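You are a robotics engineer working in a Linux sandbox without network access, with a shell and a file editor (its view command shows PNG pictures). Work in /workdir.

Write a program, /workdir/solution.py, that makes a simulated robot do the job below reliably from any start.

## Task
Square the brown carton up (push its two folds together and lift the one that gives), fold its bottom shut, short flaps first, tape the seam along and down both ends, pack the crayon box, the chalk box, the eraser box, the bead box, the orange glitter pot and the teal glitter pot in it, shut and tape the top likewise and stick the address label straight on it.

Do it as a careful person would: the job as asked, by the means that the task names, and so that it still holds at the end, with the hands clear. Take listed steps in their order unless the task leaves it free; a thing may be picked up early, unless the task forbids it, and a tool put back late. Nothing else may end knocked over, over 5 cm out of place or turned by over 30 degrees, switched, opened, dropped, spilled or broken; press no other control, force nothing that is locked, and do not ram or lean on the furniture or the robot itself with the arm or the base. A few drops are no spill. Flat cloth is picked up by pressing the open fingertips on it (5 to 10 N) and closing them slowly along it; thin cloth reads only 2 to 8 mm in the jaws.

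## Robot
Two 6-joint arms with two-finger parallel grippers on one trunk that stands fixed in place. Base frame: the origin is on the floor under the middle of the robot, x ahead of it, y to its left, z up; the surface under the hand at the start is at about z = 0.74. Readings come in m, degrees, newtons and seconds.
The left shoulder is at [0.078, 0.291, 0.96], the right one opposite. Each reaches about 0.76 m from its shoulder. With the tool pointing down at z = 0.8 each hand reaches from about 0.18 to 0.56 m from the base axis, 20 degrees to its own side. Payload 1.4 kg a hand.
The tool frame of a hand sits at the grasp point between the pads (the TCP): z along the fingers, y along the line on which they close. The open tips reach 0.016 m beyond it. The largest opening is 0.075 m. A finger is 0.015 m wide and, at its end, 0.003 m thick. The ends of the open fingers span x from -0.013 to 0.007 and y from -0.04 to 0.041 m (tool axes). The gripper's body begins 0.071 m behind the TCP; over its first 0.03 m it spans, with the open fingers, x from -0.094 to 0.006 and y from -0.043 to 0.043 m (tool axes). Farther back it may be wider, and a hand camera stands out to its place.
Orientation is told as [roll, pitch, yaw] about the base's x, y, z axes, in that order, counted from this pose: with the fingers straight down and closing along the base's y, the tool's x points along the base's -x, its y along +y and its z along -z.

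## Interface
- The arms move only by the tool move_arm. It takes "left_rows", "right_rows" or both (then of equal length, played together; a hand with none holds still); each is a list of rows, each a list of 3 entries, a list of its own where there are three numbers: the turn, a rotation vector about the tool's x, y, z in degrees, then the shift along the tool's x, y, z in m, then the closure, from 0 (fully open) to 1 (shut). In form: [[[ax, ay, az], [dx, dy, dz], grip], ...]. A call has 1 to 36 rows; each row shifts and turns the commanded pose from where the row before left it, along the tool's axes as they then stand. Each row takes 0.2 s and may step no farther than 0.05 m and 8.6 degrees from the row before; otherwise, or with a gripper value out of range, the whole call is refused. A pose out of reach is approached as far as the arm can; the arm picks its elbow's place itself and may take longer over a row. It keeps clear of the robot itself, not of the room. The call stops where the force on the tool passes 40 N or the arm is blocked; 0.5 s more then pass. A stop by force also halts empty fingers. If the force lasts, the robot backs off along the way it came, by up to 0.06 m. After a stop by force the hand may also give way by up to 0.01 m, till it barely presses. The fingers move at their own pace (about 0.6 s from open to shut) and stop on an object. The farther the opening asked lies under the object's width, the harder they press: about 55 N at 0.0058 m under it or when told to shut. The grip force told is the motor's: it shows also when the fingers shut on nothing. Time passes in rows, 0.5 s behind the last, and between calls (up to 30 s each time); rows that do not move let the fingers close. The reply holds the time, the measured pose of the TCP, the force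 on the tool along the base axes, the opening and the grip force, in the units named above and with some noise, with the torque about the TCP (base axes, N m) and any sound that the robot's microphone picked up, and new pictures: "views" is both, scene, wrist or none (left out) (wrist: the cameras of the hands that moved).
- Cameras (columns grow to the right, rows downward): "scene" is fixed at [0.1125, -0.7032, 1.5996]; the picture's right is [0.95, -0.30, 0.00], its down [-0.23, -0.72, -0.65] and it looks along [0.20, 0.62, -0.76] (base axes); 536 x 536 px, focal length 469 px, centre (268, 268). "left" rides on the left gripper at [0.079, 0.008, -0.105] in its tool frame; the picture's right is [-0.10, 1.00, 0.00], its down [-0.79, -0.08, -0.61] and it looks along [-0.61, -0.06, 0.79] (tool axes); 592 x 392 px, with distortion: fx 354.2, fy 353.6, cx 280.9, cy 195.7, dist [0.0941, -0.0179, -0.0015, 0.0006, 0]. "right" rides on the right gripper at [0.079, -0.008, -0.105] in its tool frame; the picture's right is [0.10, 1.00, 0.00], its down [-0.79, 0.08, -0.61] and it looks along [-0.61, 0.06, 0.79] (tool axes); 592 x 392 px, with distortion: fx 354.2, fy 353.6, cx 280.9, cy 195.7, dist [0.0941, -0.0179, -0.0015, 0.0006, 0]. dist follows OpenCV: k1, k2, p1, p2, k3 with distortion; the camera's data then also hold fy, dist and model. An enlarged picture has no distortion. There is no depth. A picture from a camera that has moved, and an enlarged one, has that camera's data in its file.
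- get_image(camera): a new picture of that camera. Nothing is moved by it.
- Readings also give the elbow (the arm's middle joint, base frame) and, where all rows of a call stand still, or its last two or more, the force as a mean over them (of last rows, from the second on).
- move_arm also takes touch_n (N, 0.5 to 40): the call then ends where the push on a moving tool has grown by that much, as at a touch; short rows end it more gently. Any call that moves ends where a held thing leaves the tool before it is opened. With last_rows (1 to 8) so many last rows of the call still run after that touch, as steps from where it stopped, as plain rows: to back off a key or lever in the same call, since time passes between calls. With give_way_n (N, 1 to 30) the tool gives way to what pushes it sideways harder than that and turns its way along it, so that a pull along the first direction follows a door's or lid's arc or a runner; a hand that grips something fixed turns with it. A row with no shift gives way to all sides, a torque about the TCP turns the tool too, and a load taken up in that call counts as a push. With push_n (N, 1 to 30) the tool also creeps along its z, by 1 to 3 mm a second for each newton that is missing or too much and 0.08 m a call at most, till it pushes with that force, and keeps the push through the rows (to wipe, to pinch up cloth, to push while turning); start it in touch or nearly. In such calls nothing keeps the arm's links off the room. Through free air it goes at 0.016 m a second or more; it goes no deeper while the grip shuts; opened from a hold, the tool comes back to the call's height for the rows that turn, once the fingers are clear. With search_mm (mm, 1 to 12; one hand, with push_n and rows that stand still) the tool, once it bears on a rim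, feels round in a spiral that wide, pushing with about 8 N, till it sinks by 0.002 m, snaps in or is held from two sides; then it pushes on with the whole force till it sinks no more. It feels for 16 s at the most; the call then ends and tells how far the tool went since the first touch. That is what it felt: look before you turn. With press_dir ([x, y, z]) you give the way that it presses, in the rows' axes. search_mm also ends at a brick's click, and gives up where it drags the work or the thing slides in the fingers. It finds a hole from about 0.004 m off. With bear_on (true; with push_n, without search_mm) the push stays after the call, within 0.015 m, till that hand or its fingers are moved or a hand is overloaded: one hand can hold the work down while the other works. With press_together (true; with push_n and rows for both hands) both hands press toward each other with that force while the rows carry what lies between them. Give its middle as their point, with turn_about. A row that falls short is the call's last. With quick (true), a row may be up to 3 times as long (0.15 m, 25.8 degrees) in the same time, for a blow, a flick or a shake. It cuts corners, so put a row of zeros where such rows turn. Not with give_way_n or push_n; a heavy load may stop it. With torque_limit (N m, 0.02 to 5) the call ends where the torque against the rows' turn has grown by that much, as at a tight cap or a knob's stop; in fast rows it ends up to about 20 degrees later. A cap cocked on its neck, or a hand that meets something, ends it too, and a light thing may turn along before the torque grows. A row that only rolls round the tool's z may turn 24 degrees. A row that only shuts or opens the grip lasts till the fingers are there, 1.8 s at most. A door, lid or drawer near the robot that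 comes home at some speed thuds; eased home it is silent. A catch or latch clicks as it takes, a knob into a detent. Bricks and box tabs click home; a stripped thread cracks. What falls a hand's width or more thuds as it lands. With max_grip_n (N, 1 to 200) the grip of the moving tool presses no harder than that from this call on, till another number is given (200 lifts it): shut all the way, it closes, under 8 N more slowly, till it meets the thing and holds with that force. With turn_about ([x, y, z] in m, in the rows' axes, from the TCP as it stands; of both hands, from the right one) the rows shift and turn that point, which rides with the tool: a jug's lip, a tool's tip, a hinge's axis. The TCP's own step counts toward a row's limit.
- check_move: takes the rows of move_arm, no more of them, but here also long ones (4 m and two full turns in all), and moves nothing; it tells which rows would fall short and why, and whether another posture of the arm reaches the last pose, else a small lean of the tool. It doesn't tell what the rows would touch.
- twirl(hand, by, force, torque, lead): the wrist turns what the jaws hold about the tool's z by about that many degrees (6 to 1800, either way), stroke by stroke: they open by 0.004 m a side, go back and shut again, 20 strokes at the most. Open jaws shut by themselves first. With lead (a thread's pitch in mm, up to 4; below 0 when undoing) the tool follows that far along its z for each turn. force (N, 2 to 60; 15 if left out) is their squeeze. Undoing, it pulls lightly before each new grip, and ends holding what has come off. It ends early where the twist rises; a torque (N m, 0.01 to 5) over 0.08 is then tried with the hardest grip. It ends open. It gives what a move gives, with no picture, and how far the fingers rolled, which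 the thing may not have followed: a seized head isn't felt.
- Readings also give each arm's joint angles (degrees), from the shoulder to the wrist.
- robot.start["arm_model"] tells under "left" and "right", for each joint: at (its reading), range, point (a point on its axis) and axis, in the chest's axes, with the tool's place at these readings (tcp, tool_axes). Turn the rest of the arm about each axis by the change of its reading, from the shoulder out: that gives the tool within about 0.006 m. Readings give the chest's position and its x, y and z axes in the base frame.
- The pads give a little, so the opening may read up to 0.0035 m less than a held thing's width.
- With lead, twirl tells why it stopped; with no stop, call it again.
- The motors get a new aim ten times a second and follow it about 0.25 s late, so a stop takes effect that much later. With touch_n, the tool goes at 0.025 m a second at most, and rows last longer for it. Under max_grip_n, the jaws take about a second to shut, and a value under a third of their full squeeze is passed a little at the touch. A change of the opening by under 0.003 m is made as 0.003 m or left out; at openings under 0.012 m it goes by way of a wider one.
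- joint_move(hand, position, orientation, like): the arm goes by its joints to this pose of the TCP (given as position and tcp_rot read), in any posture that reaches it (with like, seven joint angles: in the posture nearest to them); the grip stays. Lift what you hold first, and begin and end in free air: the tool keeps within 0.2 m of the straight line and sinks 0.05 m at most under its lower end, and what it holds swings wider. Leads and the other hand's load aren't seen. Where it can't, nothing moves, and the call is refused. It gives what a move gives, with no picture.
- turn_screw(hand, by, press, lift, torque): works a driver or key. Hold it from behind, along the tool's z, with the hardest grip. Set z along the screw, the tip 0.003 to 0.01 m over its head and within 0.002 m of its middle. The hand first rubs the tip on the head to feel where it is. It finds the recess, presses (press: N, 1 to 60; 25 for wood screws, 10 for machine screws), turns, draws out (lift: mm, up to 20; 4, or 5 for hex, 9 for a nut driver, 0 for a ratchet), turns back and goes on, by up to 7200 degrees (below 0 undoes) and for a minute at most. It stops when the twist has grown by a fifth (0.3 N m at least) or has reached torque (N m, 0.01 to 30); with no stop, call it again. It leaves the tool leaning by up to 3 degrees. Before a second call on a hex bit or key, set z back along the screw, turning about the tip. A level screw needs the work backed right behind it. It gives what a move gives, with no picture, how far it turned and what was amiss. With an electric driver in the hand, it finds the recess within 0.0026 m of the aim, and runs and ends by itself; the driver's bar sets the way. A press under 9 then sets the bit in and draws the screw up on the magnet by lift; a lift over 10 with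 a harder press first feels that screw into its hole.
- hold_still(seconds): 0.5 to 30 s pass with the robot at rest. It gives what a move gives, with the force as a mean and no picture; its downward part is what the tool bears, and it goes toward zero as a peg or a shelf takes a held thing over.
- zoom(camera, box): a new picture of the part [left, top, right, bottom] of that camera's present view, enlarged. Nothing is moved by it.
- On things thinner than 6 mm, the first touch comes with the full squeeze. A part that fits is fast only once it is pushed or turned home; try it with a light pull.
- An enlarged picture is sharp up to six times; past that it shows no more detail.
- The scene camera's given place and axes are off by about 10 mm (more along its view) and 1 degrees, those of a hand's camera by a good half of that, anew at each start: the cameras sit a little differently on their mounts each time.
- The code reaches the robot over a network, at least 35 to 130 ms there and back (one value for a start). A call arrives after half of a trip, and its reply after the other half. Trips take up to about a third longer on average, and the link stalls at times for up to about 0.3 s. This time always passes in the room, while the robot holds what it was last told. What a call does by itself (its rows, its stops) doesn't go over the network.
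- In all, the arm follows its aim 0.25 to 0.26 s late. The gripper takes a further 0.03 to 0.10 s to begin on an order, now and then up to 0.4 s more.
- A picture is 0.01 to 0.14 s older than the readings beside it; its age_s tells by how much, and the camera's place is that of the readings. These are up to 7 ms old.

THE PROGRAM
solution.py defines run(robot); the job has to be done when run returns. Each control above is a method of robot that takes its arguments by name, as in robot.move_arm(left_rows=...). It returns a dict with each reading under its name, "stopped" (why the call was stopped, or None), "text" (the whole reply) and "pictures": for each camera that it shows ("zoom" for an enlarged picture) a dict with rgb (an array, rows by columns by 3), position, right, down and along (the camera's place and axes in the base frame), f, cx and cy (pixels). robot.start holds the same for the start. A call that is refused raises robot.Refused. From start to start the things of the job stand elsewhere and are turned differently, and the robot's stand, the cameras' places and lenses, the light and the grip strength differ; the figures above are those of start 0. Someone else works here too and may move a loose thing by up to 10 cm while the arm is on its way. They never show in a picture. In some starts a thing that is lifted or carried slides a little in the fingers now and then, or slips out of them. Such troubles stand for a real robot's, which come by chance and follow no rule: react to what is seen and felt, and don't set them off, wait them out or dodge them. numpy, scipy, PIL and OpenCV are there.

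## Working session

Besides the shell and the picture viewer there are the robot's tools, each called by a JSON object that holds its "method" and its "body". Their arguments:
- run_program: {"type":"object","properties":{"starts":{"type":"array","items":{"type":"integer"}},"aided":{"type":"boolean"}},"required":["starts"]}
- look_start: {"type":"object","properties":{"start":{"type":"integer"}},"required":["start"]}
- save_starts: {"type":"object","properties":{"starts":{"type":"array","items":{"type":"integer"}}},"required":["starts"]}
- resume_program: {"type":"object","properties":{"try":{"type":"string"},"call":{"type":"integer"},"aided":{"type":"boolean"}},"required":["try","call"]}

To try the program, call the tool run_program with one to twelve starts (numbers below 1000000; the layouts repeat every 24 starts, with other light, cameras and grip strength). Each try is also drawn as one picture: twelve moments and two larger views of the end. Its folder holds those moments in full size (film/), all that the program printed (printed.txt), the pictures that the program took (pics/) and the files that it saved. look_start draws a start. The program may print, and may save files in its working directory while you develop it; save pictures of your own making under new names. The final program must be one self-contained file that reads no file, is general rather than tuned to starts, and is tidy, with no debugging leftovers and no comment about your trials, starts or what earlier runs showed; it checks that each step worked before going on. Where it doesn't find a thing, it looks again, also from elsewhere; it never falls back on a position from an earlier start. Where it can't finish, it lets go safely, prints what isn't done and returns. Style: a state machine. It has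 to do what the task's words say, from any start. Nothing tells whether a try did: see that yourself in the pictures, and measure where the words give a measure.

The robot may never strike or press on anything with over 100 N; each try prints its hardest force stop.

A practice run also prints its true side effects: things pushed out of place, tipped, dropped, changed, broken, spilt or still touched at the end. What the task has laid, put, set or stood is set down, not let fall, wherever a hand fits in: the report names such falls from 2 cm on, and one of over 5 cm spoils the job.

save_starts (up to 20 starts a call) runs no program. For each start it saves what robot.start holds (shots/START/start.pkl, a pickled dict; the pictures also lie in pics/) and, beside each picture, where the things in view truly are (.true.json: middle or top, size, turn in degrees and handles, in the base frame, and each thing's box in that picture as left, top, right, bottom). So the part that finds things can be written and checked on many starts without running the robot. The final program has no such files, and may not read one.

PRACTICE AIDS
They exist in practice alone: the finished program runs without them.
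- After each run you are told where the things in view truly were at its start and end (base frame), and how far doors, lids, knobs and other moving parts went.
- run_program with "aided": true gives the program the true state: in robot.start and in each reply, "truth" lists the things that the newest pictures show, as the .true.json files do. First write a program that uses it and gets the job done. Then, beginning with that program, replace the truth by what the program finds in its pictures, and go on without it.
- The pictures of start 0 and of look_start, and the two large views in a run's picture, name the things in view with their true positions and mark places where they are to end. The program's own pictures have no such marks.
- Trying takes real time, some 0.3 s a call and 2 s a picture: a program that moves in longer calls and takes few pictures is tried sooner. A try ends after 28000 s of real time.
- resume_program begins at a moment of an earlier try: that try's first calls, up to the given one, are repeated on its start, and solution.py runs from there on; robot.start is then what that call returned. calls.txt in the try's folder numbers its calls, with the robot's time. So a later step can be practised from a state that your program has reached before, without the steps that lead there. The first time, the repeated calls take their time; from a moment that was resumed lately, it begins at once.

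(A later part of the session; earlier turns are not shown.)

```bash
cd /workdir && cp dev/devlib.py dev/devlib_old.py && python3 - <<'E'
s=open('dev/devlib.py').read()
a=s.index('def carton_truth'); b=s.index('def plain')
s=s[:a]+'''def carton_truth():
    s = ''; T = SPY.truth
    for n, t in sorted(T.items(), key=lambda kv: kv[0].split()[::-1]):
        if n.startswith('brown carton') and 'now' in t and t['call'] >= SPY.calls - 1:
            w = n.split()[2:]; k = w[1][0]
            if k == 'w' or abs(t['now']) > 4: s += ' %s%s:%.0f' % (dict(back='K', front='F', left='L', right='R')[w[0]], k, t['now'])
    b = T.get('brown carton inside')
    return s + (' in %s %s' % (ints(1000 * vec(*b['top'])), b.get('yaw')) if b and b['call'] >= SPY.calls - 1 else '')
def keep(c, tag='', parts=(), points=()):
    im = np.clip(c.rgb, 0, 255).astype(np.uint8)[..., ::-1].copy()
    for part in parts: cv2.polylines(im, [cv2.convexHull(np.rint(16 * np.clip(c.project(part), -2000, 3000)).astype(np.int32))], True, (255, 0, 255), 1, cv2.LINE_AA, 4)
    cv2.imwrite('s%04d_%s.jpg' % (SPY.calls, str(tag).replace(' ', '_')), im, [1, 88])
def dump(cam, tag, **more):
    d = dict(rgb=cv2.imencode('.jpg', np.clip(cam.rgb, 0, 255).astype(np.uint8), [1, 96])[1], p=cam.pose.p, R=cam.pose.R, f=cam.f, c=cam.c, dist=cam.dist, call=SPY.calls, truth=SPY.truth,
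             q={h: (a.q, a.errors, a.width) for h, a in SPY.job.body.arms.items()}, **{k: pack(v) for k, v in more.items()})
    pickle.dump(d, open('d%04d_%s.pkl' % (SPY.calls, str(tag).replace(' ', '_')), 'wb'))
def true_place(name):
    t = SPY.truth.get({'gun': 'red tape gun', 'feeder': 'address label', 'card': 'leaflet'}.get(name, name))
    if not t or 'yaw' not in t: return None, ''
    P = level(*t['centre'][:2], TABLE, t['yaw'] + (90 if name in ('feeder', 'card') else 0))
    return (P @ level(-.0965, 0, 0, 0) if name == 'card' else P), ('' if t['call'] >= SPY.calls - 2 else ' old') + (' tilt %s' % t['tilt'] if t.get('tilt', 0) > 5 and name != 'card' else '')
def seen(name, fit, cameras, guess=None, doubt=None):
    if name == 'flat':
        return log('   #%d flat' % SPY.calls, ints(1000 * fit.p[:2]), round(fit.yaw, 1))
    q = 'o%.2f c%.2f s%.2f' % fit[1:]; F = fit.found
    if name == 'carton':
        log('   #%d carton' % SPY.calls, *(() if F is None else (ints(1000 * F.pose.p), round(F.pose.yaw), 'th%.0f' % F.corner, ints(F.upper))), q, '|', carton_truth())
        keep(cameras[-1], SPY.job.state, [] if F is None else panel_corners(F)); dump(cameras[-1], SPY.job.state, guess=guess, doubt=doubt, found=F)
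        return
    T, note = true_place(name); e = ''
    if T is not None and F is not None: e = 'err %s %d%s' % (ints(1000 * (F.p - T.p)[:2]), 0 if 'pot' in name else round(wrap(F.yaw - T.yaw, 180 if name in GOODS else 360)), note)
    log('   #%d %s' % (SPY.calls, name), *(() if F is None else (ints(1000 * F.p[:2]), round(F.yaw))), q, e)
    if SPY.job.state not in ('survey', 'find_carton') or name == 'card':
        for k, c in enumerate(cameras):
            keep(c, '%s%d' % (name, k), [] if F is None else [p for l in layers_at(LOOKS[name], F) for p in l]); dump(c, '%s%d' % (name, k), found=F)
def snap(tag='', at=None, size=.26):
    job = SPY.job; C = job.body.things.get('carton')
    c = job.body.look(C.pose.p + .03 * Z if at is None else at, size); log('   #%d %s' % (SPY.calls, tag), carton_truth()); keep(c, tag); return c
SNAPS = False
def dbg(t):
    arms(t)
    if SNAPS: snap(t)
def tape_views(job, C):
    body = job.body; dump(body.look(C.pose.p + .04 * Z, .15), 'tape_top', carton=C)
    for h, x in (('left', -1), ('right', 1)):
        c = body.view(h, C.pose @ vec(x * .11, 0, .02), .22, C.pose.R @ vec(x, 0, .5)); keep(c, 'tape_' + h); dump(c, 'tape_' + h, carton=C); body.park(h)
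def inside_view(job):
    C = job.carton
    for n in GOODS:
        t = SPY.truth.get(n)
        if t and PACK[n] not in job.todo and t['call'] >= SPY.calls - 1: log('      ', n, ints(1000 * C.pose.local(t['centre'])), round(wrap(t['yaw'] - C.pose.yaw, 180)), t.get('tilt'))
    if not set(PACK.values()) & set(job.todo):
        c = job.body.view('left', C.pose.p, .3); keep(c, 'inside'); dump(c, 'inside', carton=C)
def label_view(job, A, tag):
    F = A.label if tag == 'taken' else A.place
    c = job.body.look(F.p, .15); keep(c, 'label_' + tag); dump(c, 'label_' + tag, place=F, hold=A.hold); t = SPY.truth.get('address label')
    if t and t['call'] == SPY.calls: log('    label', tag, ints(1000 * F.local(vec(*t['centre']))), 'yaw %.1f' % wrap(t['yaw'] + 90 - F.yaw, 180), 'tilt', t['tilt'])
def pack(o):
    if isinstance(o, tuple) and hasattr(o, '_fields'): return ('__nt__', type(o).__name__, [pack(v) for v in o])
    if isinstance(o, dict): return {k: pack(v) for k, v in o.items()}
    if isinstance(o, list): return [pack(v) for v in o]
    if isinstance(o, tuple): return ('__t__', [pack(v) for v in o])
    if hasattr(o, '__dict__') and type(o).__name__ in globals(): return ('__o__', type(o).__name__, pack({k: v for k, v in o.__dict__.items() if k not in ('robot', 'left', 'right') and not (k == 'body' and type(o).__name__ != 'Job')}))
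    return o
def checkpoint():
    job = SPY.job; job.body.scene.rgb = np.zeros(job.body.scene.rgb.shape, np.uint8)
    open('ck_%04d_%s.pkl' % (SPY.calls, job.state), 'wb').write(zlib.compress(pickle.dumps((SPY.calls, pack(job), SPY.truth))))
    log('== %s #%d t%.0f wall %.0f' % (job.state, SPY.calls, SPY.clock, time.time() - T0))
def unpack_state(o):
    if isinstance(o, dict): return {k: unpack_state(v) for k, v in o.items()}
    if isinstance(o, list): return [unpack_state(v) for v in o]
    if isinstance(o, tuple):
        if o[0] == '__nt__': return globals()[o[1]](*unpack_state(o[2]))
        if o[0] == '__t__': return tuple(unpack_state(o[1]))
        x = object.__new__(globals()[o[1]]); x.__dict__.update(unpack_state(o[2])); return x
    return o
def begin(robot):
    global SPY, T0
    T0 = time.time()
    if RESUME:
        calls, packed, truth = pickle.loads(zlib.decompress(base64.b64decode(RESUME)))
        SPY = Spy(robot, calls); job = unpack_state(packed); body = job.eyes.body = job.body; body.robot = SPY; SPY.truth = {**truth, **SPY.truth}
        body.left, body.right = body.arms['left'], body.arms['right']; job.visits = Counter(job.visits)
        if 'left_position' in robot.start: body.read(robot.start)
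    else:
        SPY = Spy(robot); job = Job(SPY)
    SPY.job = job
    return job
def drive(job, until=(), troubles=2):
    n0 = len(TROUBLES)
    while job.state and job.state not in until and len(TROUBLES) - n0 <= troubles:
        checkpoint(); job.step()
    checkpoint()
def run(robot):
    job = begin(robot)
    try:
        experiment(job, job.body)
    except Exception:
        log(traceback.format_exc()); print('failed:', traceback.format_exc()[-120:])
    log('end #%d t%.0f wall %.0f' % (SPY.calls, SPY.clock, time.time() - T0), job.todo); print('state', job.state, 'todo', len(job.todo))
'''
s=s.replace('''def log(*a):
    print(*a, file=LOG, flush=True)''','''TROUBLES = []
def log(*a):
    if a and a[0] == 'TROUBLE':
        TROUBLES.append(a); arms('trouble'); snap('trouble', None if 'carton' in SPY.job.body.things else vec(.45, 0, .8), .35)
    print(*a, file=LOG, flush=True)''')
open('dev/devlib.py','w').write(s)
E
cat > dev/y1.py <<'E'
def experiment(job, body):
    drive(job, troubles=1)
E
dev/b.sh dev/y1.py; cat tmp/dryA.txt
```

```text
(no output)
```

{"method": "run_program", "body": {"starts": [14], "aided": true}}

```text
start 14: the program ran to its end; ended at 255 s after 140 calls; force stops 5, the hardest at 62 N; side effects: none; picture: runs/091_start14/film.png
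truly, at the start (base frame, m): brown carton middle [0.458, 0.111, 0.742], turned -97.0 degrees; crayon box middle [0.397, 0.357, 0.75], turned -139.0 degrees; brown carton inside top [0.419, 0.116, 0.818], turned -97.0 degrees; chalk box middle [0.515, 0.395, 0.752], turned -133.0 degrees; eraser box middle [0.652, 0.281, 0.754], turned -88.0 degrees; bead box middle [0.668, 0.488, 0.755], turned 157.0 degrees; orange glitter pot middle [0.612, 0.379, 0.761], turned -89.0 degrees; teal glitter pot middle [0.458, 0.507, 0.761], turned 27.0 degrees; address label middle [0.58, -0.406, 0.815], turned -89.0 degrees; brown carton back bottom flap middle [0.357, -0.027, 0.751], turned to 0.0 degrees (shut 90.0, open 0.0); brown carton back wall middle [0.44, -0.037, 0.751], turned to 178.0 degrees (shut 90.0, open 0.0); brown carton front bottom flap middle [0.375, 0.122, 0.742], turned to 0.0 degrees (shut 90.0, open 0.0); brown carton left bottom flap middle [0.383, 0.151, 0.748], turned to 0.0 degrees (shut 90.0, open 0.0); brown carton left wall middle [0.462, 0.141, 0.748], turned to 2.0 degrees (shut 90.0, open 0.0); brown carton back top flap middle [0.523, -0.048, 0.751], turned to 0.0 degrees (shut 90.0, open 0.0); brown carton front top flap middle [0.542, 0.101, 0.742], turned to 0.0 degrees (shut 90.0, open 0.0)
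truly, at the end (base frame, m): brown carton middle [0.466, 0.203, 0.742], turned -95.0 degrees; crayon box middle [0.397, 0.366, 0.75], turned -144.0 degrees; brown carton inside top [0.426, 0.207, 0.818], turned -95.0 degrees; chalk box middle [0.515, 0.395, 0.752], turned -133.0 degrees; eraser box middle [0.652, 0.281, 0.754], turned -88.0 degrees; bead box middle [0.668, 0.488, 0.755], turned 157.0 degrees; orange glitter pot middle [0.612, 0.379, 0.761], turned -89.0 degrees; teal glitter pot middle [0.458, 0.507, 0.761], turned 27.0 degrees; address label middle [0.58, -0.406, 0.815], turned -89.0 degrees; red tape gun middle [0.311, -0.487, 0.769], turned 50.0 degrees; brown carton left bottom flap middle [0.389, 0.24, 0.748], turned to -0.2 degrees (shut 90.0, open 0.0); brown carton front bottom flap middle [0.382, 0.211, 0.742], turned to 0.4 degrees (shut 90.0, open 0.0); brown carton left wall middle [0.468, 0.233, 0.748], turned to 2.0 degrees (shut 90.0, open 0.0)
truly, parts that move: brown carton back bottom flap turns from 90 (shut) to 0 (open) degrees: 0 at the start, 0 to 0.4 on the way, 0.4 at the end; brown carton back wall turns from 90 (shut) to 0 (open) degrees: 178 at the start, 177.9 to 178 on the way, 178 at the end; brown carton front bottom flap turns from 90 (shut) to 0 (open) degrees: 0 at the start, 0 to 0.4 on the way, 0.4 at the end; brown carton left bottom flap turns from 90 (shut) to 0 (open) degrees: 0 at the start, -0.2 to 0 on the way, -0.2 at the end; brown carton left wall turns from 90 (shut) to 0 (open) degrees: 2 at the start, 2 to 2.1 on the way, 2 at the end; brown carton back top flap turns from 90 (shut) to 0 (open) degrees: 0 at the start, 0 to 0.4 on the way, 0.4 at the end; brown carton front top flap turns from 90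 (shut) to 0 (open) degrees: 0 at the start, 0 to 0 on the way, 0 at the end; brown carton left top flap turns from 90 (shut) to 0 (open) degrees: 0 at the start, 0 to 0.3 on the way, 0.3 at the end
stand_up: the flap is not between the jaws
stand_up: the flap is not between the jaws
state stand_up todo 11
```

```bash
cd /workdir && dev/l.sh 3 .6 opened trouble gun0 stand_up | cut -c1-260; cat tmp/dryA.txt
```

```text
/workdir/runs/091_start14
== find_carton #0 t0 wall 0
   #8 flat (443,41) -96.2
   #12 card (759,-29) 12 o0.74 c1.83 s0.82 
== calibrate #12 t8 wall 10
   #81 flat (443,42) -96.2
calibrated {'left': 11, 'right': 11} [0.1 0.3 0.7 0.6 0.3 0.4 0.4 0.3 0.3 0.4 0.5 1.6 0.2 0.3 0.7 0.8 0.6 0.3 0.2 0.2 0.3 0.3 0.8 0.6 0.3] [0.445 0.038 0.74 ] -96.89649768507081
== survey #82 t118 wall 99
   #86 card (759,-37) 11 o0.73 c1.83 s0.81 
   #86 gun (508,-241) -4 o0.88 c1.60 s1.00 err (2,4) 1 old
   #86 feeder (577,-401) 2 o1.00 c1.68 s1.00 err (-3,5) 1
   #86 crayon box (392,357) 41 o0.43 c1.41 s1.00 err (-5,0) 0
   #86 chalk box (510,395) 48 o0.31 c1.27 s1.00 err (-5,0) 1
   #86 eraser box (646,282) 91 o0.41 c1.56 s1.00 err (-6,1) -1
   #86 bead box (661,488) -22 o0.59 c1.59 s1.00 err (-7,0) 1
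   #86 orange glitter pot (605,379) 0 o0.70 c1.51 s1.00 err (-7,0) 0
   #86 teal glitter pot (453,507) 0 o0.72 c1.68 s1.00 err (-5,0) 0
   #87 flat (445,38) -96.8
  squaring rooms (8)
  work [ 0.47  -0.05   0.861] flat [0.445 0.038 0.74 ] -97 -> [0.445 0.038 0.74 ] -97
== shift_gun #87 t118 wall 109
   #90 gun (510,-243) -4 o0.89 c1.61 s0.57 err (4,2) 1
#97 t139 gun r (452,-256,745) e(-1,0,0) r(0,0,0) f(1,0,-8) w22 F6 L(17,10,-20)
  gun rest [ 0.315 -0.48   0.74 ] 50 88 23
   #105 gun (314,-478) 50 o0.89 c1.52 s0.55 err (3,9) 0
== make_room #106 t165 wall 157
== place_flat #106 t165 wall 157
   #107 flat (445,38) -96.8
== square #107 t165 wall 158
   #110 flat (445,38) -96.8
  #117 t188 move_arm !! stopped in row 14 (left hand): the force on the tool passed its limit at 40 N (the readings are from after the stop); the commanded pose is now the measured one stopped in row 14 (left hand): the force on the tool passed its limit at 40
#120 t196 opened l (468,258,883) e(-3,3,-7) r(1,0,0) f(-1,0,7) w0 F2 L(-10,-9,10) | r (421,-114,930) e(-6,1,-12) r(-2,2,1) f(0,-3,7) w0 F7 L(-10,9,10)
== stand_up #120 t196 wall 184
   #121 carton (456,132,742) -94 th180 (1,-1,1,-3) o0.99 c1.97 s0.99 | 
  stand (45, 15, -1, 45) -5
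  #123 t209 move_arm !! stopped in row 2 (left hand): the force on the tool passed its limit at 45 N (the readings are from after the stop); the commanded pose is now the measured one stopped in row 2 (left hand): the force on the tool passed its limit at 45 N
  #124 t210 move_arm !! stopped in row 4 (left hand): the force on the tool passed its limit at 41 N (the readings are from after the stop); the commanded pose is now the measured one stopped in row 4 (left hand): the force on the tool passed its limit at 41 N
#124 t210 trouble l (327,188,773) e(0,0,0) r(0,0,0) f(0,0,0) w75 F4 L(0,0,0) | r (418,-114,929) e(-8,1,-14) r(-2,2,1) f(0,-4,7) w0 F1 L(-10,9,10)
   #125 trouble 
TROUBLE stand_up the flap is not between the jaws
== stand_up #130 t226 wall 211
   #131 carton (455,132,742) -94 th180 (4,-2,4,-7) o0.97 c1.89 s1.00 | 
  stand (45, 15, -1, 45) -6
  #134 t242 move_arm !! stopped in row 2 (left hand): the force on the tool passed its limit at 42 N (the readings are from after the stop); the commanded pose is now the measured one stopped in row 2 (left hand): the force on the tool passed its limit at 42 N
  #135 t243 move_arm !! stopped in row 5 (left hand): the force on the tool passed its limit at 62 N (the readings are from after the stop); the commanded pose is now the measured one stopped in row 5 (left hand): the force on the tool passed its limit at 62 N
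#135 t243 trouble l (321,191,771) e(0,0,0) r(0,0,0) f(0,0,0) w75 F6 L(0,0,0) | r (131,-599,938) e(-1,3,4) r(-2,1,0) f(-2,1,-3) w0 F1 L(-10,9,10)
   #136 trouble 
TROUBLE stand_up the flap is not between the jaws
== stand_up #140 t255 wall 236
end #140 t255 wall 236 ['square the carton up', 'fold the bottom shut and tape it', 'pack the crayon box', 'pack the chalk box', 'pack the eraser box', 'pack the bead box', 'pack the orange glitter pot', 'pack the teal glitter pot', 'fold the top shut and tape
ls: cannot access 's*opened*.jpg': No such file or directory
```

View /workdir/tmp/m.png

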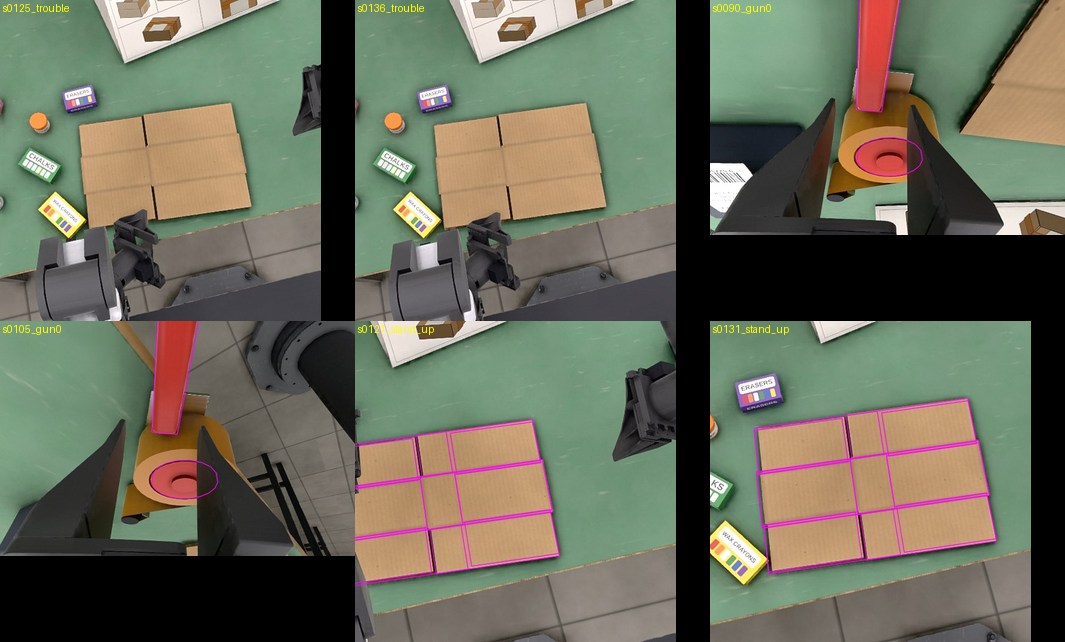

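```bash
cd /workdir && python3 - <<'E'
def sub(f,a,b):
    s=open(f).read(); assert s.count(a)==1,(f,a,s.count(a)); open(f,'w').write(s.replace(a,b))
f='src/d_body.py'
sub(f,'''        self.random = np.random.default_rng(1)
        self.interrupted = None
''','''        self.random = np.random.default_rng(1)
''')
sub(f,'''for one or both hands; tell whether all of them ran.
''','''for one or both hands.
''')
sub(f,'''            if self.send({hand: rows[first:first + 36] for hand, rows in steps.items()}, options):
                continue
            emptied = re.search(r"row (\\d+).*the held thing left", self.interrupted)
            if not emptied:
                return False
            done = origins[min(first + int(emptied.group(1)), len(origins)) - 1]
            return self.play({hand: path[min(done, len(path) - 1):] for hand, path in paths.items()}, **options)
        return True

    def send(self, steps, options):
''','''            stopped = self.send({hand: rows[first:first + 36] for hand, rows in steps.items()}, options)
            if stopped:
                emptied = re.search(r"row (\\d+).*the held thing left", stopped)
                if not emptied or any(self.arms[hand].held and self.arms[hand].width < .01 for hand in paths):
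                    raise Stopped(stopped[:100])
                done = origins[min(first + int(emptied.group(1)), len(origins)) - 1]
                return self.play({hand: path[min(done, len(path) - 1):] for hand, path in paths.items()}, **options)

    def send(self, steps, options):
        """One call of the robot; gives the reason if it ended early."""
''')
sub(f,'''        self.interrupted = reply["stopped"] or ("out of reach" if "out of reach" in reply["text"] else None)
        if self.interrupted:''','''        stopped = reply["stopped"] or ("out of reach" if "out of reach" in reply["text"] else None)
        if stopped:''')
sub(f,'        return not self.interrupted\n','        return stopped\n')
sub(f,'''        return self.play(paths, **options)

    def settle''','''        self.play(paths, **options)

    def settle''')
sub(f,'''            if not paths or not self.play(paths):
                return
''','''            if not paths:
                return
            self.play(paths)
''')
sub(f,'        return self.follow(hand, [(self.way_out','        self.follow(hand, [(self.way_out')
sub(f,'        return self.follow(hand, [(out,','        self.follow(hand, [(out,')
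sub(f,'        return not path or self.play({hand: path})','        if path:\n            self.play({hand: path})')
sub(f,'''        for _ in range(3):
            if self.travel(hand, drawn_back(pose, back), grip):
                return self.settle(hand)
        raise Trouble(f"the {hand} arm is held up: {self.interrupted}")
''','''        self.travel(hand, drawn_back(pose, back), grip)
        self.settle(hand)
''')
sub(f,'raise Stopped(stopped[:100])','raise Trouble(stopped[:100])')
f='src/g5_pack.py'
sub(f,'''    return body.move(left=pose.shifted(.08 * Z), speed=.1) and abs(arm.width - width) < .006''','''    body.move(left=pose.shifted(.08 * Z), speed=.1)
    return abs(arm.width - width) < .006''')
sub(f,'''    """Set the held thing down in the carton, and tell whether it got there in the hand."""
    way = way_in(body, carton, GOODS[name])
    if not body.travel("left", way[-1].shifted(.015 * Z)):
        return False
''','''    """Set the held thing down in the carton."""
    way = way_in(body, carton, GOODS[name])
    body.travel("left", way[-1].shifted(.015 * Z))
''')
sub(f,'''    arrived = body.move(left=way[-2:0:-1], speed=.06); dbg("in")
    if arrived:
        release(body, way[0]); dbg("let go")
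    body.move(left=way[1:], speed=.08)
    return arrived''','''    body.move(left=way[-2:0:-1], speed=.06); dbg("in")
    release(body, way[0]); dbg("let go")
    body.move(left=way[1:], speed=.08)''')
sub('src/h_job.py','''        if not put_in(body, self.carton, name):
            raise Trouble(f"the {name} did not get into the carton")
''','''        put_in(body, self.carton, name)
''')
E
cat > dev/y2.py <<'E'
def experiment(job, body):
    S=Squaring(body,job.flat); log(S.pitch,S.room); S.reach(); F=job.flat; along=F.R[:,0]
    left, right = (lambda *key, hand=hand: S.finger(hand, *key) for hand in HANDS)
    def d(t):
        log('#%d'%SPY.calls,t,*[(h,ints(1000*F.local(a.tip)),ints(F.R.T@a.felt)) for h,a in body.arms.items()]); snap(t,F@vec(.17,0,.02),.09); keep(body.picture('right'),t+'w')
    body.move(left(-.192, .015, -8), right(.197, .015, 30)); body.settle("left", "right"); d('hover')
    body.move([left(-.192, .002, -8), left(-.184, .003, -8)], [right(.197, .002, 30), right(.183, .002, 30)], speed=.04); d('down')
    body.move(18*along,-18*along); d('press')
    for x,z in((.181,.015),(.178,.04),(.172,.06)):
        body.move(right=right(x,z,30),speed=.035); d('z%d'%(1000*z))
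E
dev/b.sh dev/y2.py runs/091_start14/ck_0107_square.pkl; cat tmp/dryA.txt
```

```text
resume: runs/091_start14/ck_0107_square.pkl
L0 sim 825s cpu 107s {'make_room': 3, 'place_flat': 2, 'pack': 6, 'return_gun': 1} 
        squaring rooms (-165,16)
        work [ 0.435 -0.05   0.861] flat [ 0.399 -0.028  0.74 ] 14 -> [0.43 0.   0.74] -80
        gun rest [ 0.24  -0.435  0.74 ] 45 33 23
      !! slow shift_gun 14
        slide 13 of 13 (-65,125,3) (73,91,107,113,122,138,157,182,190,183,164,167,137)
      HIT ('true_up', 'both', 'arms') -32
      HIT ('true_up', 'left', 'stand') -32
      HIT ('crease', 'both', 'arms') -32
      HIT ('fold', 'both', 'arms') -32
      HIT ('fold', 'left', 'stand') -27
      HIT ('tape', 'right', 'stand') -14
      HIT ('label', 'right', 'feeder') -7
L1 sim 870s cpu 111s {'make_room': 3, 'place_flat': 2, 'pack': 6, 'return_gun': 2} 
        squaring rooms (-147,14)
        work [ 0.47  -0.05   0.861] flat [ 0.506 -0.03   0.74 ] -26 -> [0.49 0.   0.74] -80
        gun rest [ 0.27  -0.495  0.74 ] 45 30 20
      !! slow shift_gun 12
        slide 8 of 8 (-120,125,3) (175,168,162,156,147,139,132,116)
        slide 3 of 3 (-60,83,0) (135,135,135)
      HIT ('true_up', 'both', 'arms') -5
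      HIT ('fold', 'both', 'arms') -14
      HIT ('fold', 'left', 'stand') -13
      HIT ('label', 'right', 'feeder') -8
L2 sim 834s cpu 99s {'make_room': 2, 'place_flat': 1, 'pack': 6, 'return_gun': 2} 
        squaring rooms (14)
        work [ 0.47  -0.05   0.861] flat [0.368 0.148 0.74 ] -61 -> [0.368 0.148 0.74 ] -61
        gun rest [ 0.33 -0.51  0.74] 25 35 24
        slide 6 of 6 (-60,83,0) (108,101,94,87,80,73)
      HIT ('square', 'left', 'stand') -11
      HIT ('true_up', 'both', 'arms') -5
      HIT ('fold', 'both', 'arms') -14
      HIT ('fold', 'left', 'stand') -13
      HIT ('label', 'right', 'stand') -6
      HIT ('label', 'right', 'joints') -2
L3 sim 818s cpu 98s {'make_room': 1, 'place_flat': 1, 'pack': 7, 'return_gun': 2} 
        squaring rooms (14)
        work [ 0.47  -0.05   0.861] flat [0.441 0.116 0.74 ] -70 -> [0.441 0.116 0.74 ] -70
        gun rest [ 0.315 -0.42   0.74 ] 55 41 28
        slide 7 of 7 (-60,83,0) (108,102,95,89,82,75,68)
      HIT ('stand_up', 'both', 'arms') -38
      HIT ('fold', 'both', 'arms') -14
      HIT ('fold', 'left', 'stand') -13
square: the left arm cannot reach
square: the left arm cannot reach
square: the left arm cannot reach
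square: the left arm cannot reach
L4 sim 172s cpu 21s {'make_room': 2, 'place_flat': 1} no progress in state square
        squaring rooms (14)
        work [ 0.47  -0.05   0.861] flat [ 0.438 -0.039  0.74 ] -108 -> [ 0.438 -0.039  0.74 ] -108
        gun rest [ 0.375 -0.63   0.74 ] 20 30 21
      TROUBLE square the left arm cannot reach
      TROUBLE square the left arm cannot reach
      TROUBLE square the left arm cannot reach
      TROUBLE square the left arm cannot reach
```

{"method": "resume_program", "body": {"try": "091_start14", "call": 107, "aided": true}}

```text
start 14: the program ran to its end; ended at 188 s after 23 calls; force stops 0; side effects: mailing right is still touched; mailing left is still touched; picture: runs/092_start14/film.png
truly, at the start (base frame, m): brown carton middle [0.458, 0.111, 0.742], turned -97.0 degrees; crayon box middle [0.397, 0.357, 0.75], turned -139.0 degrees; brown carton inside top [0.419, 0.116, 0.818], turned -97.0 degrees; chalk box middle [0.515, 0.395, 0.752], turned -133.0 degrees; eraser box middle [0.652, 0.281, 0.754], turned -88.0 degrees; bead box middle [0.668, 0.488, 0.755], turned 157.0 degrees; orange glitter pot middle [0.612, 0.379, 0.761], turned -89.0 degrees; teal glitter pot middle [0.458, 0.507, 0.761], turned 27.0 degrees; address label middle [0.58, -0.406, 0.815], turned -89.0 degrees; brown carton back bottom flap middle [0.357, -0.027, 0.751], turned to 0.0 degrees (shut 90.0, open 0.0); brown carton back wall middle [0.44, -0.037, 0.751], turned to 178.0 degrees (shut 90.0, open 0.0); brown carton front bottom flap middle [0.375, 0.122, 0.742], turned to 0.0 degrees (shut 90.0, open 0.0); brown carton left bottom flap middle [0.383, 0.151, 0.748], turned to 0.0 degrees (shut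 90.0, open 0.0); brown carton left wall middle [0.462, 0.141, 0.748], turned to 2.0 degrees (shut 90.0, open 0.0); brown carton back top flap middle [0.523, -0.048, 0.751], turned to 0.0 degrees (shut 90.0, open 0.0); brown carton front top flap middle [0.542, 0.101, 0.742], turned to 0.0 degrees (shut 90.0, open 0.0)
truly, at the end (base frame, m): brown carton middle [0.458, 0.111, 0.758], turned -97.0 degrees; crayon box middle [0.397, 0.357, 0.75], turned -139.0 degrees; brown carton inside top [0.42, 0.128, 0.834], turned -97.0 degrees; chalk box middle [0.515, 0.395, 0.752], turned -133.0 degrees; eraser box middle [0.652, 0.281, 0.754], turned -88.0 degrees; bead box middle [0.668, 0.488, 0.755], turned 157.0 degrees; orange glitter pot middle [0.612, 0.379, 0.761], turned -89.0 degrees; teal glitter pot middle [0.458, 0.507, 0.761], turned 27.0 degrees; address label middle [0.58, -0.406, 0.815], turned -89.0 degrees; brown carton left wall middle [0.462, 0.142, 0.759], turned to 2.0 degrees (shut 90.0, open 0.0); brown carton right wall middle [0.436, -0.065, 0.788], turned to 2.0 degrees (shut 90.0, open 0.0); brown carton left bottom flap middle [0.383, 0.152, 0.759], turned to 0.0 degrees (shut 90.0, open 0.0); brown carton left top flap middle [0.541, 0.132, 0.759], turned to 0.0 degrees (shut 90.0, open 0.0); brown carton right bottom flap middle [0.357, -0.055, 0.788], turned to -0.0 degrees (shut 90.0, open 0.0); brown carton back wall middle [0.44, -0.034, 0.79], turned to 178.0 degrees (shut 90.0, open 0.0); brown carton front bottom flap middle [0.375, 0.122, 0.758], turned to 0.0 degrees (shut 90.0, open 0.0)
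truly, parts that move: brown carton back bottom flap turns from 90 (shut) to 0 (open) degrees: 0 at the start, 0 to 0 on the way, 0 at the end; brown carton back wall turns from 90 (shut) to 0 (open) degrees: 178 at the start, 178 to 178 on the way, 178 at the end; brown carton front bottom flap turns from 90 (shut) to 0 (open) degrees: 0 at the start, 0 to 0 on the way, 0 at the end; brown carton left bottom flap turns from 90 (shut) to 0 (open) degrees: 0 at the start, 0 to 0 on the way, 0 at the end; brown carton left wall turns from 90 (shut) to 0 (open) degrees: 2 at the start, 2 to 2 on the way, 2 at the end; brown carton back top flap turns from 90 (shut) to 0 (open) degrees: 0 at the start, 0 to 0 on the way, 0 at the end; brown carton front top flap turns from 90 (shut) to 0 (open) degrees: 0 at the start, 0 to 0 on the way, 0 at the end; brown carton left top flap turns from 90 (shut) to 0 (open) degrees: 0 at the start, 0 to 0 on the way, 0 at the end
state square todo 11
```

```bash
cd /workdir && dev/l.sh 4 .5 | cut -c1-260; cat tmp/dryA.txt
```

```text
/workdir/runs/092_start14
{'left': 0, 'right': 0} 26.214372523777023
#113 hover ('left', '(-192,0,14)', '(1,1,-2)') ('right', '(198,-5,13)', '(-1,0,0)')
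   #114 hover 
#116 down ('left', '(-186,2,4)', '(2,0,-4)') ('right', '(184,-4,5)', '(-3,1,-4)')
   #117 down 
#119 press ('left', '(-178,3,4)', '(17,0,-2)') ('right', '(181,-2,4)', '(-18,0,-2)')
   #120 press 
#122 z15 ('left', '(-178,3,3)', '(17,0,-2)') ('right', '(181,-3,8)', '(-17,-1,1)')
   #123 z15 
#125 z40 ('left', '(-178,3,3)', '(17,0,-2)') ('right', '(179,-4,34)', '(-18,-1,-1)')
   #126 z40 
#128 z60 ('left', '(-178,3,3)', '(17,0,-2)') ('right', '(176,-4,59)', '(-20,-1,-4)')
   #129 z60 
end #130 t188 wall 23 ['square the carton up', 'fold the bottom shut and tape it', 'pack the crayon box', 'pack the chalk box', 'pack the eraser box', 'pack the bead box', 'pack the orange glitter pot', 'pack the teal glitter pot', 'fold the top shut and tape 

L0 sim 825s cpu 107s {'make_room': 3, 'place_flat': 2, 'pack': 6, 'return_gun': 1} 
        squaring rooms (-165,16)
        work [ 0.435 -0.05   0.861] flat [ 0.399 -0.028  0.74 ] 14 -> [0.43 0.   0.74] -80
        gun rest [ 0.24  -0.435  0.74 ] 45 33 23
      !! slow shift_gun 14
        slide 13 of 13 (-65,125,3) (73,91,107,113,122,138,157,182,190,183,164,167,137)
      HIT ('true_up', 'both', 'arms') -32
      HIT ('true_up', 'left', 'stand') -32
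      HIT ('crease', 'both', 'arms') -32
      HIT ('fold', 'both', 'arms') -32
      HIT ('fold', 'left', 'stand') -27
      HIT ('tape', 'right', 'stand') -14
      HIT ('label', 'right', 'feeder') -7
L1 sim 870s cpu 111s {'make_room': 3, 'place_flat': 2, 'pack': 6, 'return_gun': 2} 
        squaring rooms (-147,14)
        work [ 0.47  -0.05   0.861] flat [ 0.506 -0.03   0.74 ] -26 -> [0.49 0.   0.74] -80
        gun rest [ 0.27  -0.495  0.74 ] 45 30 20
      !! slow shift_gun 12
        slide 8 of 8 (-120,125,3) (175,168,162,156,147,139,132,116)
        slide 3 of 3 (-60,83,0) (135,135,135)
      HIT ('true_up', 'both', 'arms') -5
      HIT ('fold', 'both', 'arms') -14
      HIT ('fold', 'left', 'stand') -13
      HIT ('label', 'right', 'feeder') -8
L2 sim 834s cpu 99s {'make_room': 2, 'place_flat': 1, 'pack': 6, 'return_gun': 2} 
        squaring rooms (14)
        work [ 0.47  -0.05   0.861] flat [0.368 0.148 0.74 ] -61 -> [0.368 0.148 0.74 ] -61
        gun rest [ 0.33 -0.51  0.74] 25 35 24
        slide 6 of 6 (-60,83,0) (108,101,94,87,80,73)
      HIT ('square', 'left', 'stand') -11
      HIT ('true_up', 'both', 'arms') -5
      HIT ('fold', 'both', 'arms') -14
      HIT ('fold', 'left', 'stand') -13
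      HIT ('label', 'right', 'stand') -6
      HIT ('label', 'right', 'joints') -2
L3 sim 818s cpu 98s {'make_room': 1, 'place_flat': 1, 'pack': 7, 'return_gun': 2} 
        squaring rooms (14)
        work [ 0.47  -0.05   0.861] flat [0.441 0.116 0.74 ] -70 -> [0.441 0.116 0.74 ] -70
        gun rest [ 0.315 -0.42   0.74 ] 55 41 28
        slide 7 of 7 (-60,83,0) (108,102,95,89,82,75,68)
      HIT ('stand_up', 'both', 'arms') -38
      HIT ('fold', 'both', 'arms') -14
      HIT ('fold', 'left', 'stand') -13
square: the left arm cannot reach
square: the left arm cannot reach
square: the left arm cannot reach
square: the left arm cannot reach
L4 sim 172s cpu 21s {'make_room': 2, 'place_flat': 1} no progress in state square
        squaring rooms (14)
        work [ 0.47  -0.05   0.861] flat [ 0.438 -0.039  0.74 ] -108 -> [ 0.438 -0.039  0.74 ] -108
        gun rest [ 0.375 -0.63   0.74 ] 20 30 21
      TROUBLE square the left arm cannot reach
      TROUBLE square the left arm cannot reach
      TROUBLE square the left arm cannot reach
      TROUBLE square the left arm cannot reach
```

View /workdir/tmp/m.png

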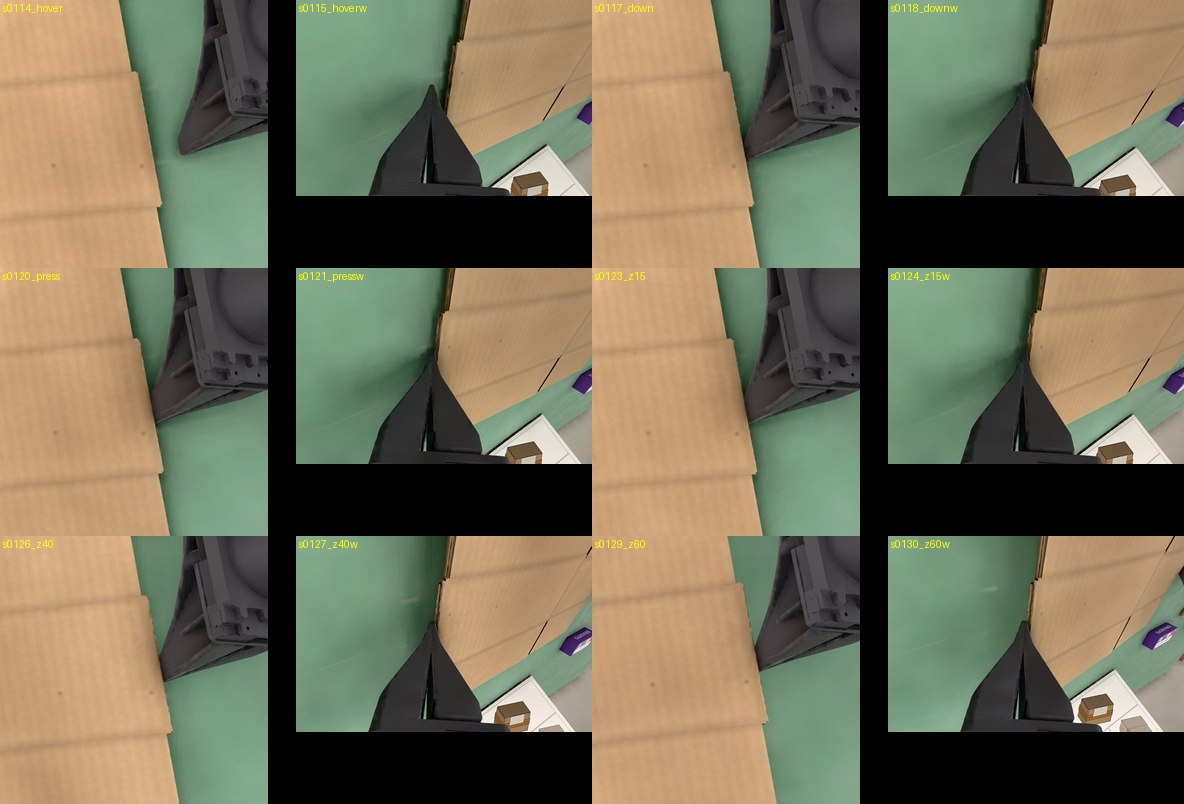

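```bash
cd /workdir && for r in 013_start12 014_start12 015_start12 024_start12 034_start14 035_start14; do echo "--- $r"; grep -v '^==\|tube' runs/$r/log.txt | head -9 | cut -c1-230; done; cat dev/e19.py | head -20; grep -n "move_arm" runs/035_start14/calls.txt | sed -n 50,62p | cut -c1-300
```

```text
--- 013_start12
#82 t121 at l (391,314,740) e(-3,2,-2) r(0,1,0) f(0,-2,-6) w0 | r (395,-56,744) e(1,-1,3) r(1,0,0) f(0,2,-4) w0
#83 t122 5 l (390,314,740) e(-3,2,-2) r(0,1,0) f(0,-6,-6) w0 | r (399,-49,747) e(5,6,5) r(1,-1,0) f(0,4,-1) w0
   #84 5  Kb:0 Fb:0 Lb:0 Kt:0 Ft:0 Lt:0 Kw:178 Lw:2 in (357,207,818) -89.0 
#85 t123 10 l (390,316,740) e(-4,4,-2) r(1,1,0) f(0,-11,-6) w0 | r (400,-51,746) e(5,5,4) r(1,-1,0) f(0,9,-1) w0
   #86 10  Kb:0 Fb:0 Lb:0 Kt:0 Ft:0 Lt:0 Kw:178 Lw:2 in (357,207,818) -89.0 
#87 t125 14 l (389,317,740) e(-5,5,-2) r(1,1,0) f(0,-14,-6) w0 | r (400,-52,746) e(6,4,4) r(0,-1,0) f(0,12,0) w0
   #88 14  Kb:0 Fb:0 Lb:0 Kt:0 Ft:0 Lt:0 Kw:178 Lw:2 in (357,207,818) -89.0 
#89 t126 18 l (388,318,740) e(-5,7,-2) r(1,1,0) f(0,-18,-6) w0 | r (401,-53,745) e(7,3,3) r(0,-1,0) f(0,16,0) w0
   #90 18  Kb:0 Fb:0 Lb:0 Kt:0 Ft:0 Lt:0 Kw:178 Lw:2 in (357,207,818) -89.0 
--- 014_start12
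#83 t123 15 l (390,313,740) e(-4,1,-2) r(0,1,0) f(0,-16,-6) w0 | r (398,-48,747) e(4,8,5) r(1,-1,0) f(0,13,0) w0
#84 t124 0.01 l (390,313,740) e(-4,1,-2) r(0,1,0) f(0,-16,-6) w0 | r (397,-47,747) e(3,6,-3) r(1,-1,0) f(-1,11,2) w0
   #85 0.01  Kb:0 Fb:0 Lb:0 Kt:0 Ft:0 Lt:0 Kw:178 Lw:2 in (357,208,818) -89.0 
#86 t125 0.02 l (390,313,740) e(-4,1,-2) r(0,1,0) f(0,-16,-6) w0 | r (396,-48,754) e(1,6,-6) r(1,-1,0) f(-2,11,2) w0
   #87 0.02  Kb:0 Fb:0 Lb:0 Kt:0 Ft:0 Lt:0 Kw:178 Lw:2 in (357,209,820) -89.0 
#88 t126 0.03 l (390,313,740) e(-4,1,-2) r(0,1,0) f(0,-15,-6) w0 | r (396,-47,765) e(2,6,-5) r(1,-1,0) f(-1,11,3) w0
   #89 0.03  Kb:0 Fb:0 Lb:0 Kt:0 Ft:0 Lt:0 Kw:178 Lw:2 in (357,211,823) -89.0 
#90 t127 0.04 l (390,313,740) e(-4,1,-2) r(0,1,0) f(0,-15,-6) w0 | r (396,-47,775) e(2,7,-5) r(1,-1,0) f(-1,11,3) w0
   #91 0.04  Kb:0 Fb:0 Lb:0 Kt:0 Ft:0 Lt:0 Kw:178 Lw:2 in (357,213,826) -89.0 
--- 015_start12
#83 t123 15 l (389,311,740) e(-4,0,-4) r(0,1,0) f(0,-16,-1) w0 | r (396,-49,746) e(2,6,4) r(1,-1,0) f(0,14,0) w0
#84 t125  l (389,310,740) e(-5,-2,-4) r(0,1,0) f(0,-15,0) w0 | r (395,-49,778) e(1,1,-7) r(1,0,0) f(-2,14,1) w0
   #85 pop  Fb:0 Lb:0 Rb:-0 Lt:0 Kw:178 Lw:2 Rw:2 in (356,212,827) -90.0 F (396,205,751) tilt 5
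#86 t127 30 l (389,305,741) e(-4,6,-3) r(2,1,-1) f(0,-10,4) w0 | r (393,-51,805) e(-1,-2,-7) r(-1,0,-1) f(-1,6,6) w0
   #87 30  Fb:0 Lb:0 Rb:-0 Lt:0 Kw:177 Lw:3 Rw:3 in (356,212,834) -90.0 F (396,201,758) tilt 8
#88 t128 45 l (391,288,743) e(-2,3,-1) r(1,0,-1) f(0,-5,4) w0 | r (395,-36,842) e(1,2,0) r(1,0,0) f(-1,6,0) w0
   #89 45  Lb:0 Rb:-0 Lt:0 Rt:-0 Kw:137 Lw:43 Rw:43 in (359,181,820) -90.0 F (398,182,744) tilt 1
#90 t130 60 l (392,279,743) e(-2,7,-1) r(2,0,-1) f(0,-4,4) w0 | r (395,-19,866) e(1,1,0) r(1,0,0) f(-1,4,0) w0
   #91 60  Lb:0 Rb:-0 Lt:0 Rt:-0 Kw:124 Lw:56 Rw:56 in (359,172,820) -90.0 F (399,173,744) tilt 1
--- 024_start12
#83 t123 18 gap 0.361 l (389,312,740) e(-4,0,-4) r(0,1,0) f(0,-18,-1) w0 | r (397,-49,746) e(3,7,5) r(1,-1,0) f(0,16,0) w0
#84 t125 gap 0.359 l (389,309,740) e(-5,-3,-4) r(0,1,0) f(0,-17,0) w0 | r (394,-49,774) e(0,2,-6) r(1,0,0) f(-2,15,1) w0
   #85 pop  Fb:0 Lb:0 Rb:-0 Lt:0 Kw:168 Lw:12 Rw:12 in (357,203,819) -89.0 F (396,204,742) tilt 0
#86 t127 gap 0.350 l (388,309,740) e(-5,-3,-4) r(0,1,0) f(0,-17,0) w0 | r (396,-33,817) e(2,11,12) r(3,-1,0) f(-1,15,-2) w0
   #87 pop  Lb:0 Rb:-0 Lt:0 Rt:-0 Kw:149 Lw:31 Rw:31 in (357,202,819) -89.0 F (397,203,742) tilt 0
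#88 t128 35 gap 0.340 l (391,298,744) e(-3,3,0) r(1,0,0) f(0,-9,3) w0 | r (396,-28,841) e(2,18,18) r(5,0,1) f(-1,6,-1) w0
#89 t130 45 gap 0.334 l (391,288,744) e(-2,3,0) r(1,0,-1) f(0,-5,4) w0 | r (393,-28,850) e(-1,9,7) r(4,1,0) f(-1,5,-3) w0
#90 t131 60 gap 0.319 l (391,277,742) e(-2,5,-2) r(2,0,-1) f(0,-3,4) w0 | r (393,-14,870) e(-1,5,5) r(3,1,0) f(-1,4,-2) w0
#91 t132 75 gap 0.296 l (392,265,742) e(-2,5,-2) r(2,0,-1) f(0,-2,4) w0 | r (395,8,887) e(0,4,7) r(2,0,0) f(-1,4,-2) w0
--- 034_start14
#82 t125 gap 0.349 l (468,214,746) e(3,-7,3) r(-1,-1,0) f(-2,-16,-2) w0 | r (425,-127,807) e(0,6,7) r(2,0,0) f(1,16,-2) w0
#83 t129 105 l (459,166,743) e(1,9,-1) r(2,0,0) f(0,-3,1) w0 | r (435,-18,893) e(-3,4,4) r(1,0,0) f(1,3,-5) w0
#85 t133 135 r (443,51,858) e(-2,7,6) r(2,-1,1) f(0,0,-6) w0
   #86 135  Kb:0 Lb:0 Rb:-0 Rt:-0 Kw:46 Lw:134 Rw:134 in (409,55,818) -97.0 F (448,50,742) tilt 0
#87 t135 90 r (434,-57,892) e(1,4,-3) r(0,1,0) f(-1,-3,-1) w0
   #88 90  Kb:0 Rb:-0 Kt:0 Rt:-0 Kw:76 Lw:104 Rw:104 in (400,16,818) -97.0 F (440,11,742) tilt 0
T [0.446 0.047 0.819] -96.61572134629513 {'name': 'brown carton', 'centre': [0.44, 0.011, 0.742], 'size': [0.21, 0.091, 0.004], 'yaw': -97.0, 'tilt': 0, 'foot_top_z': [0.74, 0.743], 'call': 88}
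      Kw(444,47,891) Lw(456,135,816) Rw(428,-77,817)
25 30 1 -15 10.48657900811773
--- 035_start14
#82 t125 gap 0.349 l (465,217,745) e(-1,-4,2) r(0,0,0) f(-2,-16,-2) w0 | r (427,-124,809) e(2,9,9) r(2,-1,0) f(1,16,-1) w0
#83 t129 105 l (458,164,743) e(0,8,-1) r(2,0,0) f(0,-3,2) w0 | r (435,-18,893) e(-3,4,4) r(1,0,1) f(1,2,-5) w0
#85 t133 135 r (444,52,859) e(-1,8,7) r(2,-1,1) f(1,0,-5) w0
   #86 135  Kb:0 Lb:-0 Rb:-0 Rt:-0 Kw:48 Lw:132 Rw:132 in (411,62,818) -98.0 F (451,56,742) tilt 0
   #89 lying  Kb:0 Fb:0 Lb:-0 Kt:0 Lt:-0 Kw:109 Lw:71 in (409,57,818) -98.0 F (448,51,742) tilt 0
35 45 1 0 14.719579683398592
   #95 before  Kb:0 Fb:0 Lb:-0 Rb:-0 Kw:109 Lw:71 Rw:71 in (409,57,818) -98.0 F (448,51,742) tilt 0
   #97 in  Kb:0 Fb:0 Lb:-0 Rb:-0 Kt:0 Kw:109 Rw:71 in (411,56,818) -97.0 F (450,51,742) tilt 0
#98 t152 shut l (366,-5,921) e(4,-5,11) r(0,-3,-1) f(-2,2,-1) w2 | r (243,-563,930) e(1,-1,-4) r(0,0,0) f(-1,0,2) w0
def experiment(job, body, state):
    F=job.flat; U=F.R[:,0]
    def L(u,z,lean=8): return tip_at(F@vec(u,0,z),F.R@rot(Z,90)@rot(X,-lean)@DOWN)
    def Rr(u,z,lean=30): return tip_at(F@vec(u,0,z),F.R@rot(Z,90)@rot(X,lean)@DOWN)
    def gap(): return norm(body.left.tip-body.right.tip)
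    body.move((L(-.184,.004),18*U),(Rr(.183,.002),-18*U)); arms('18 gap %.3f'%gap())
    body.move(right=Rr(.178,.04),speed=.03); arms('gap %.3f'%gap()); snap('pop',F.p+.05*Z,.3)
    body.move(right=Rr(.172,.065),speed=.03); arms('gap %.3f'%gap()); snap('pop',F.p+.05*Z,.3)
    A=lambda th: -.184+.065*min(th-15,75)/75
    def both(th,f): return (L(A(th),.004,8+37*min(th-15,95)/95),f*U),(Rr(A(th)+.217+.15*cos(th),.145*sin(th),np.interp(th,[0,90,150],[30,40,0])),-f*U)
    for th,f in [(35,10),(45,6),(60,4),(75,3),(90,2),(108,2)]:
        body.move(*both(th,f),speed=.06); arms('%d gap %.3f'%(th,gap()))
    snap(th,F.p+.05*Z,.3); checkpoint('sq')
    a=A(90)+.004
    def C(th,off=.003,r=.135): return Rr(a+.21+r*cos(th)+off*sin(th),r*sin(th)-off*cos(th),np.interp(th,[0,90,150],[30,40,0]))
    body.move([(L(a-.03,.02,45),0*U),L(a-.12,.06,45),L(a-.17,.15,30)],(C(112),0*U)); snap('alone',F.p+.05*Z,.3)
    for top in (130,150,165):
        body.move(right=[C(th) for th in range(115,top+1,5)],speed=.08); arms(top,['right']); snap(top,F.p+.05*Z,.3)
        for back in (110,95,80):
            body.move(right=[C(th) for th in range(top-5,back-1,-5)],speed=.08); snap('back%d'%back,F.p+.05*Z,.3); top=back
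104:104 158.6 s move_arm
106:106 159.7 s move_arm
108:108 161.1 s move_arm
109:109 162.4 s move_arm
```

```bash
cd /workdir && cat > dev/y2.py <<'E'
def experiment(job, body):
    S=Squaring(body,job.flat); S.reach(); F=job.flat; along=F.R[:,0]
    left, right = (lambda *key, hand=hand: S.finger(hand, *key) for hand in HANDS)
    def d(t,pic=False):
        log('#%d'%SPY.calls,t,*[(h,ints(1000*F.local(a.tip)),ints(F.R.T@a.felt)) for h,a in body.arms.items()],'gap %.1f'%(1000*norm(body.left.tip-body.right.tip))); snap(t,F@vec(-.1,0,.02),.14)
        if pic: keep(body.picture('left'),t+'w')
    body.move(left(-.195, .015, -35), right(.197, .015, 30)); body.settle("left", "right")
    body.move([(left(-.195, .001, -35),-2*Z), left(-.184, .001, -35)], [right(.197, .003, 30), right(.183, .003, 30)], speed=.04); d('down',True)
    body.move(10*along-2*Z,-10*along); d('press10')
    body.move(right=right(.181,.02,30),speed=.035); d('z20')
    body.move(right=right(.178,.04,30),speed=.035); d('z40')
    body.move(14*along-2*Z,-14*along); d('press14')
    body.move(18*along-2*Z,-18*along); d('press18',True)
E
dev/b.sh dev/y2.py runs/091_start14/ck_0107_square.pkl
```

```text
resume: runs/091_start14/ck_0107_square.pkl
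```

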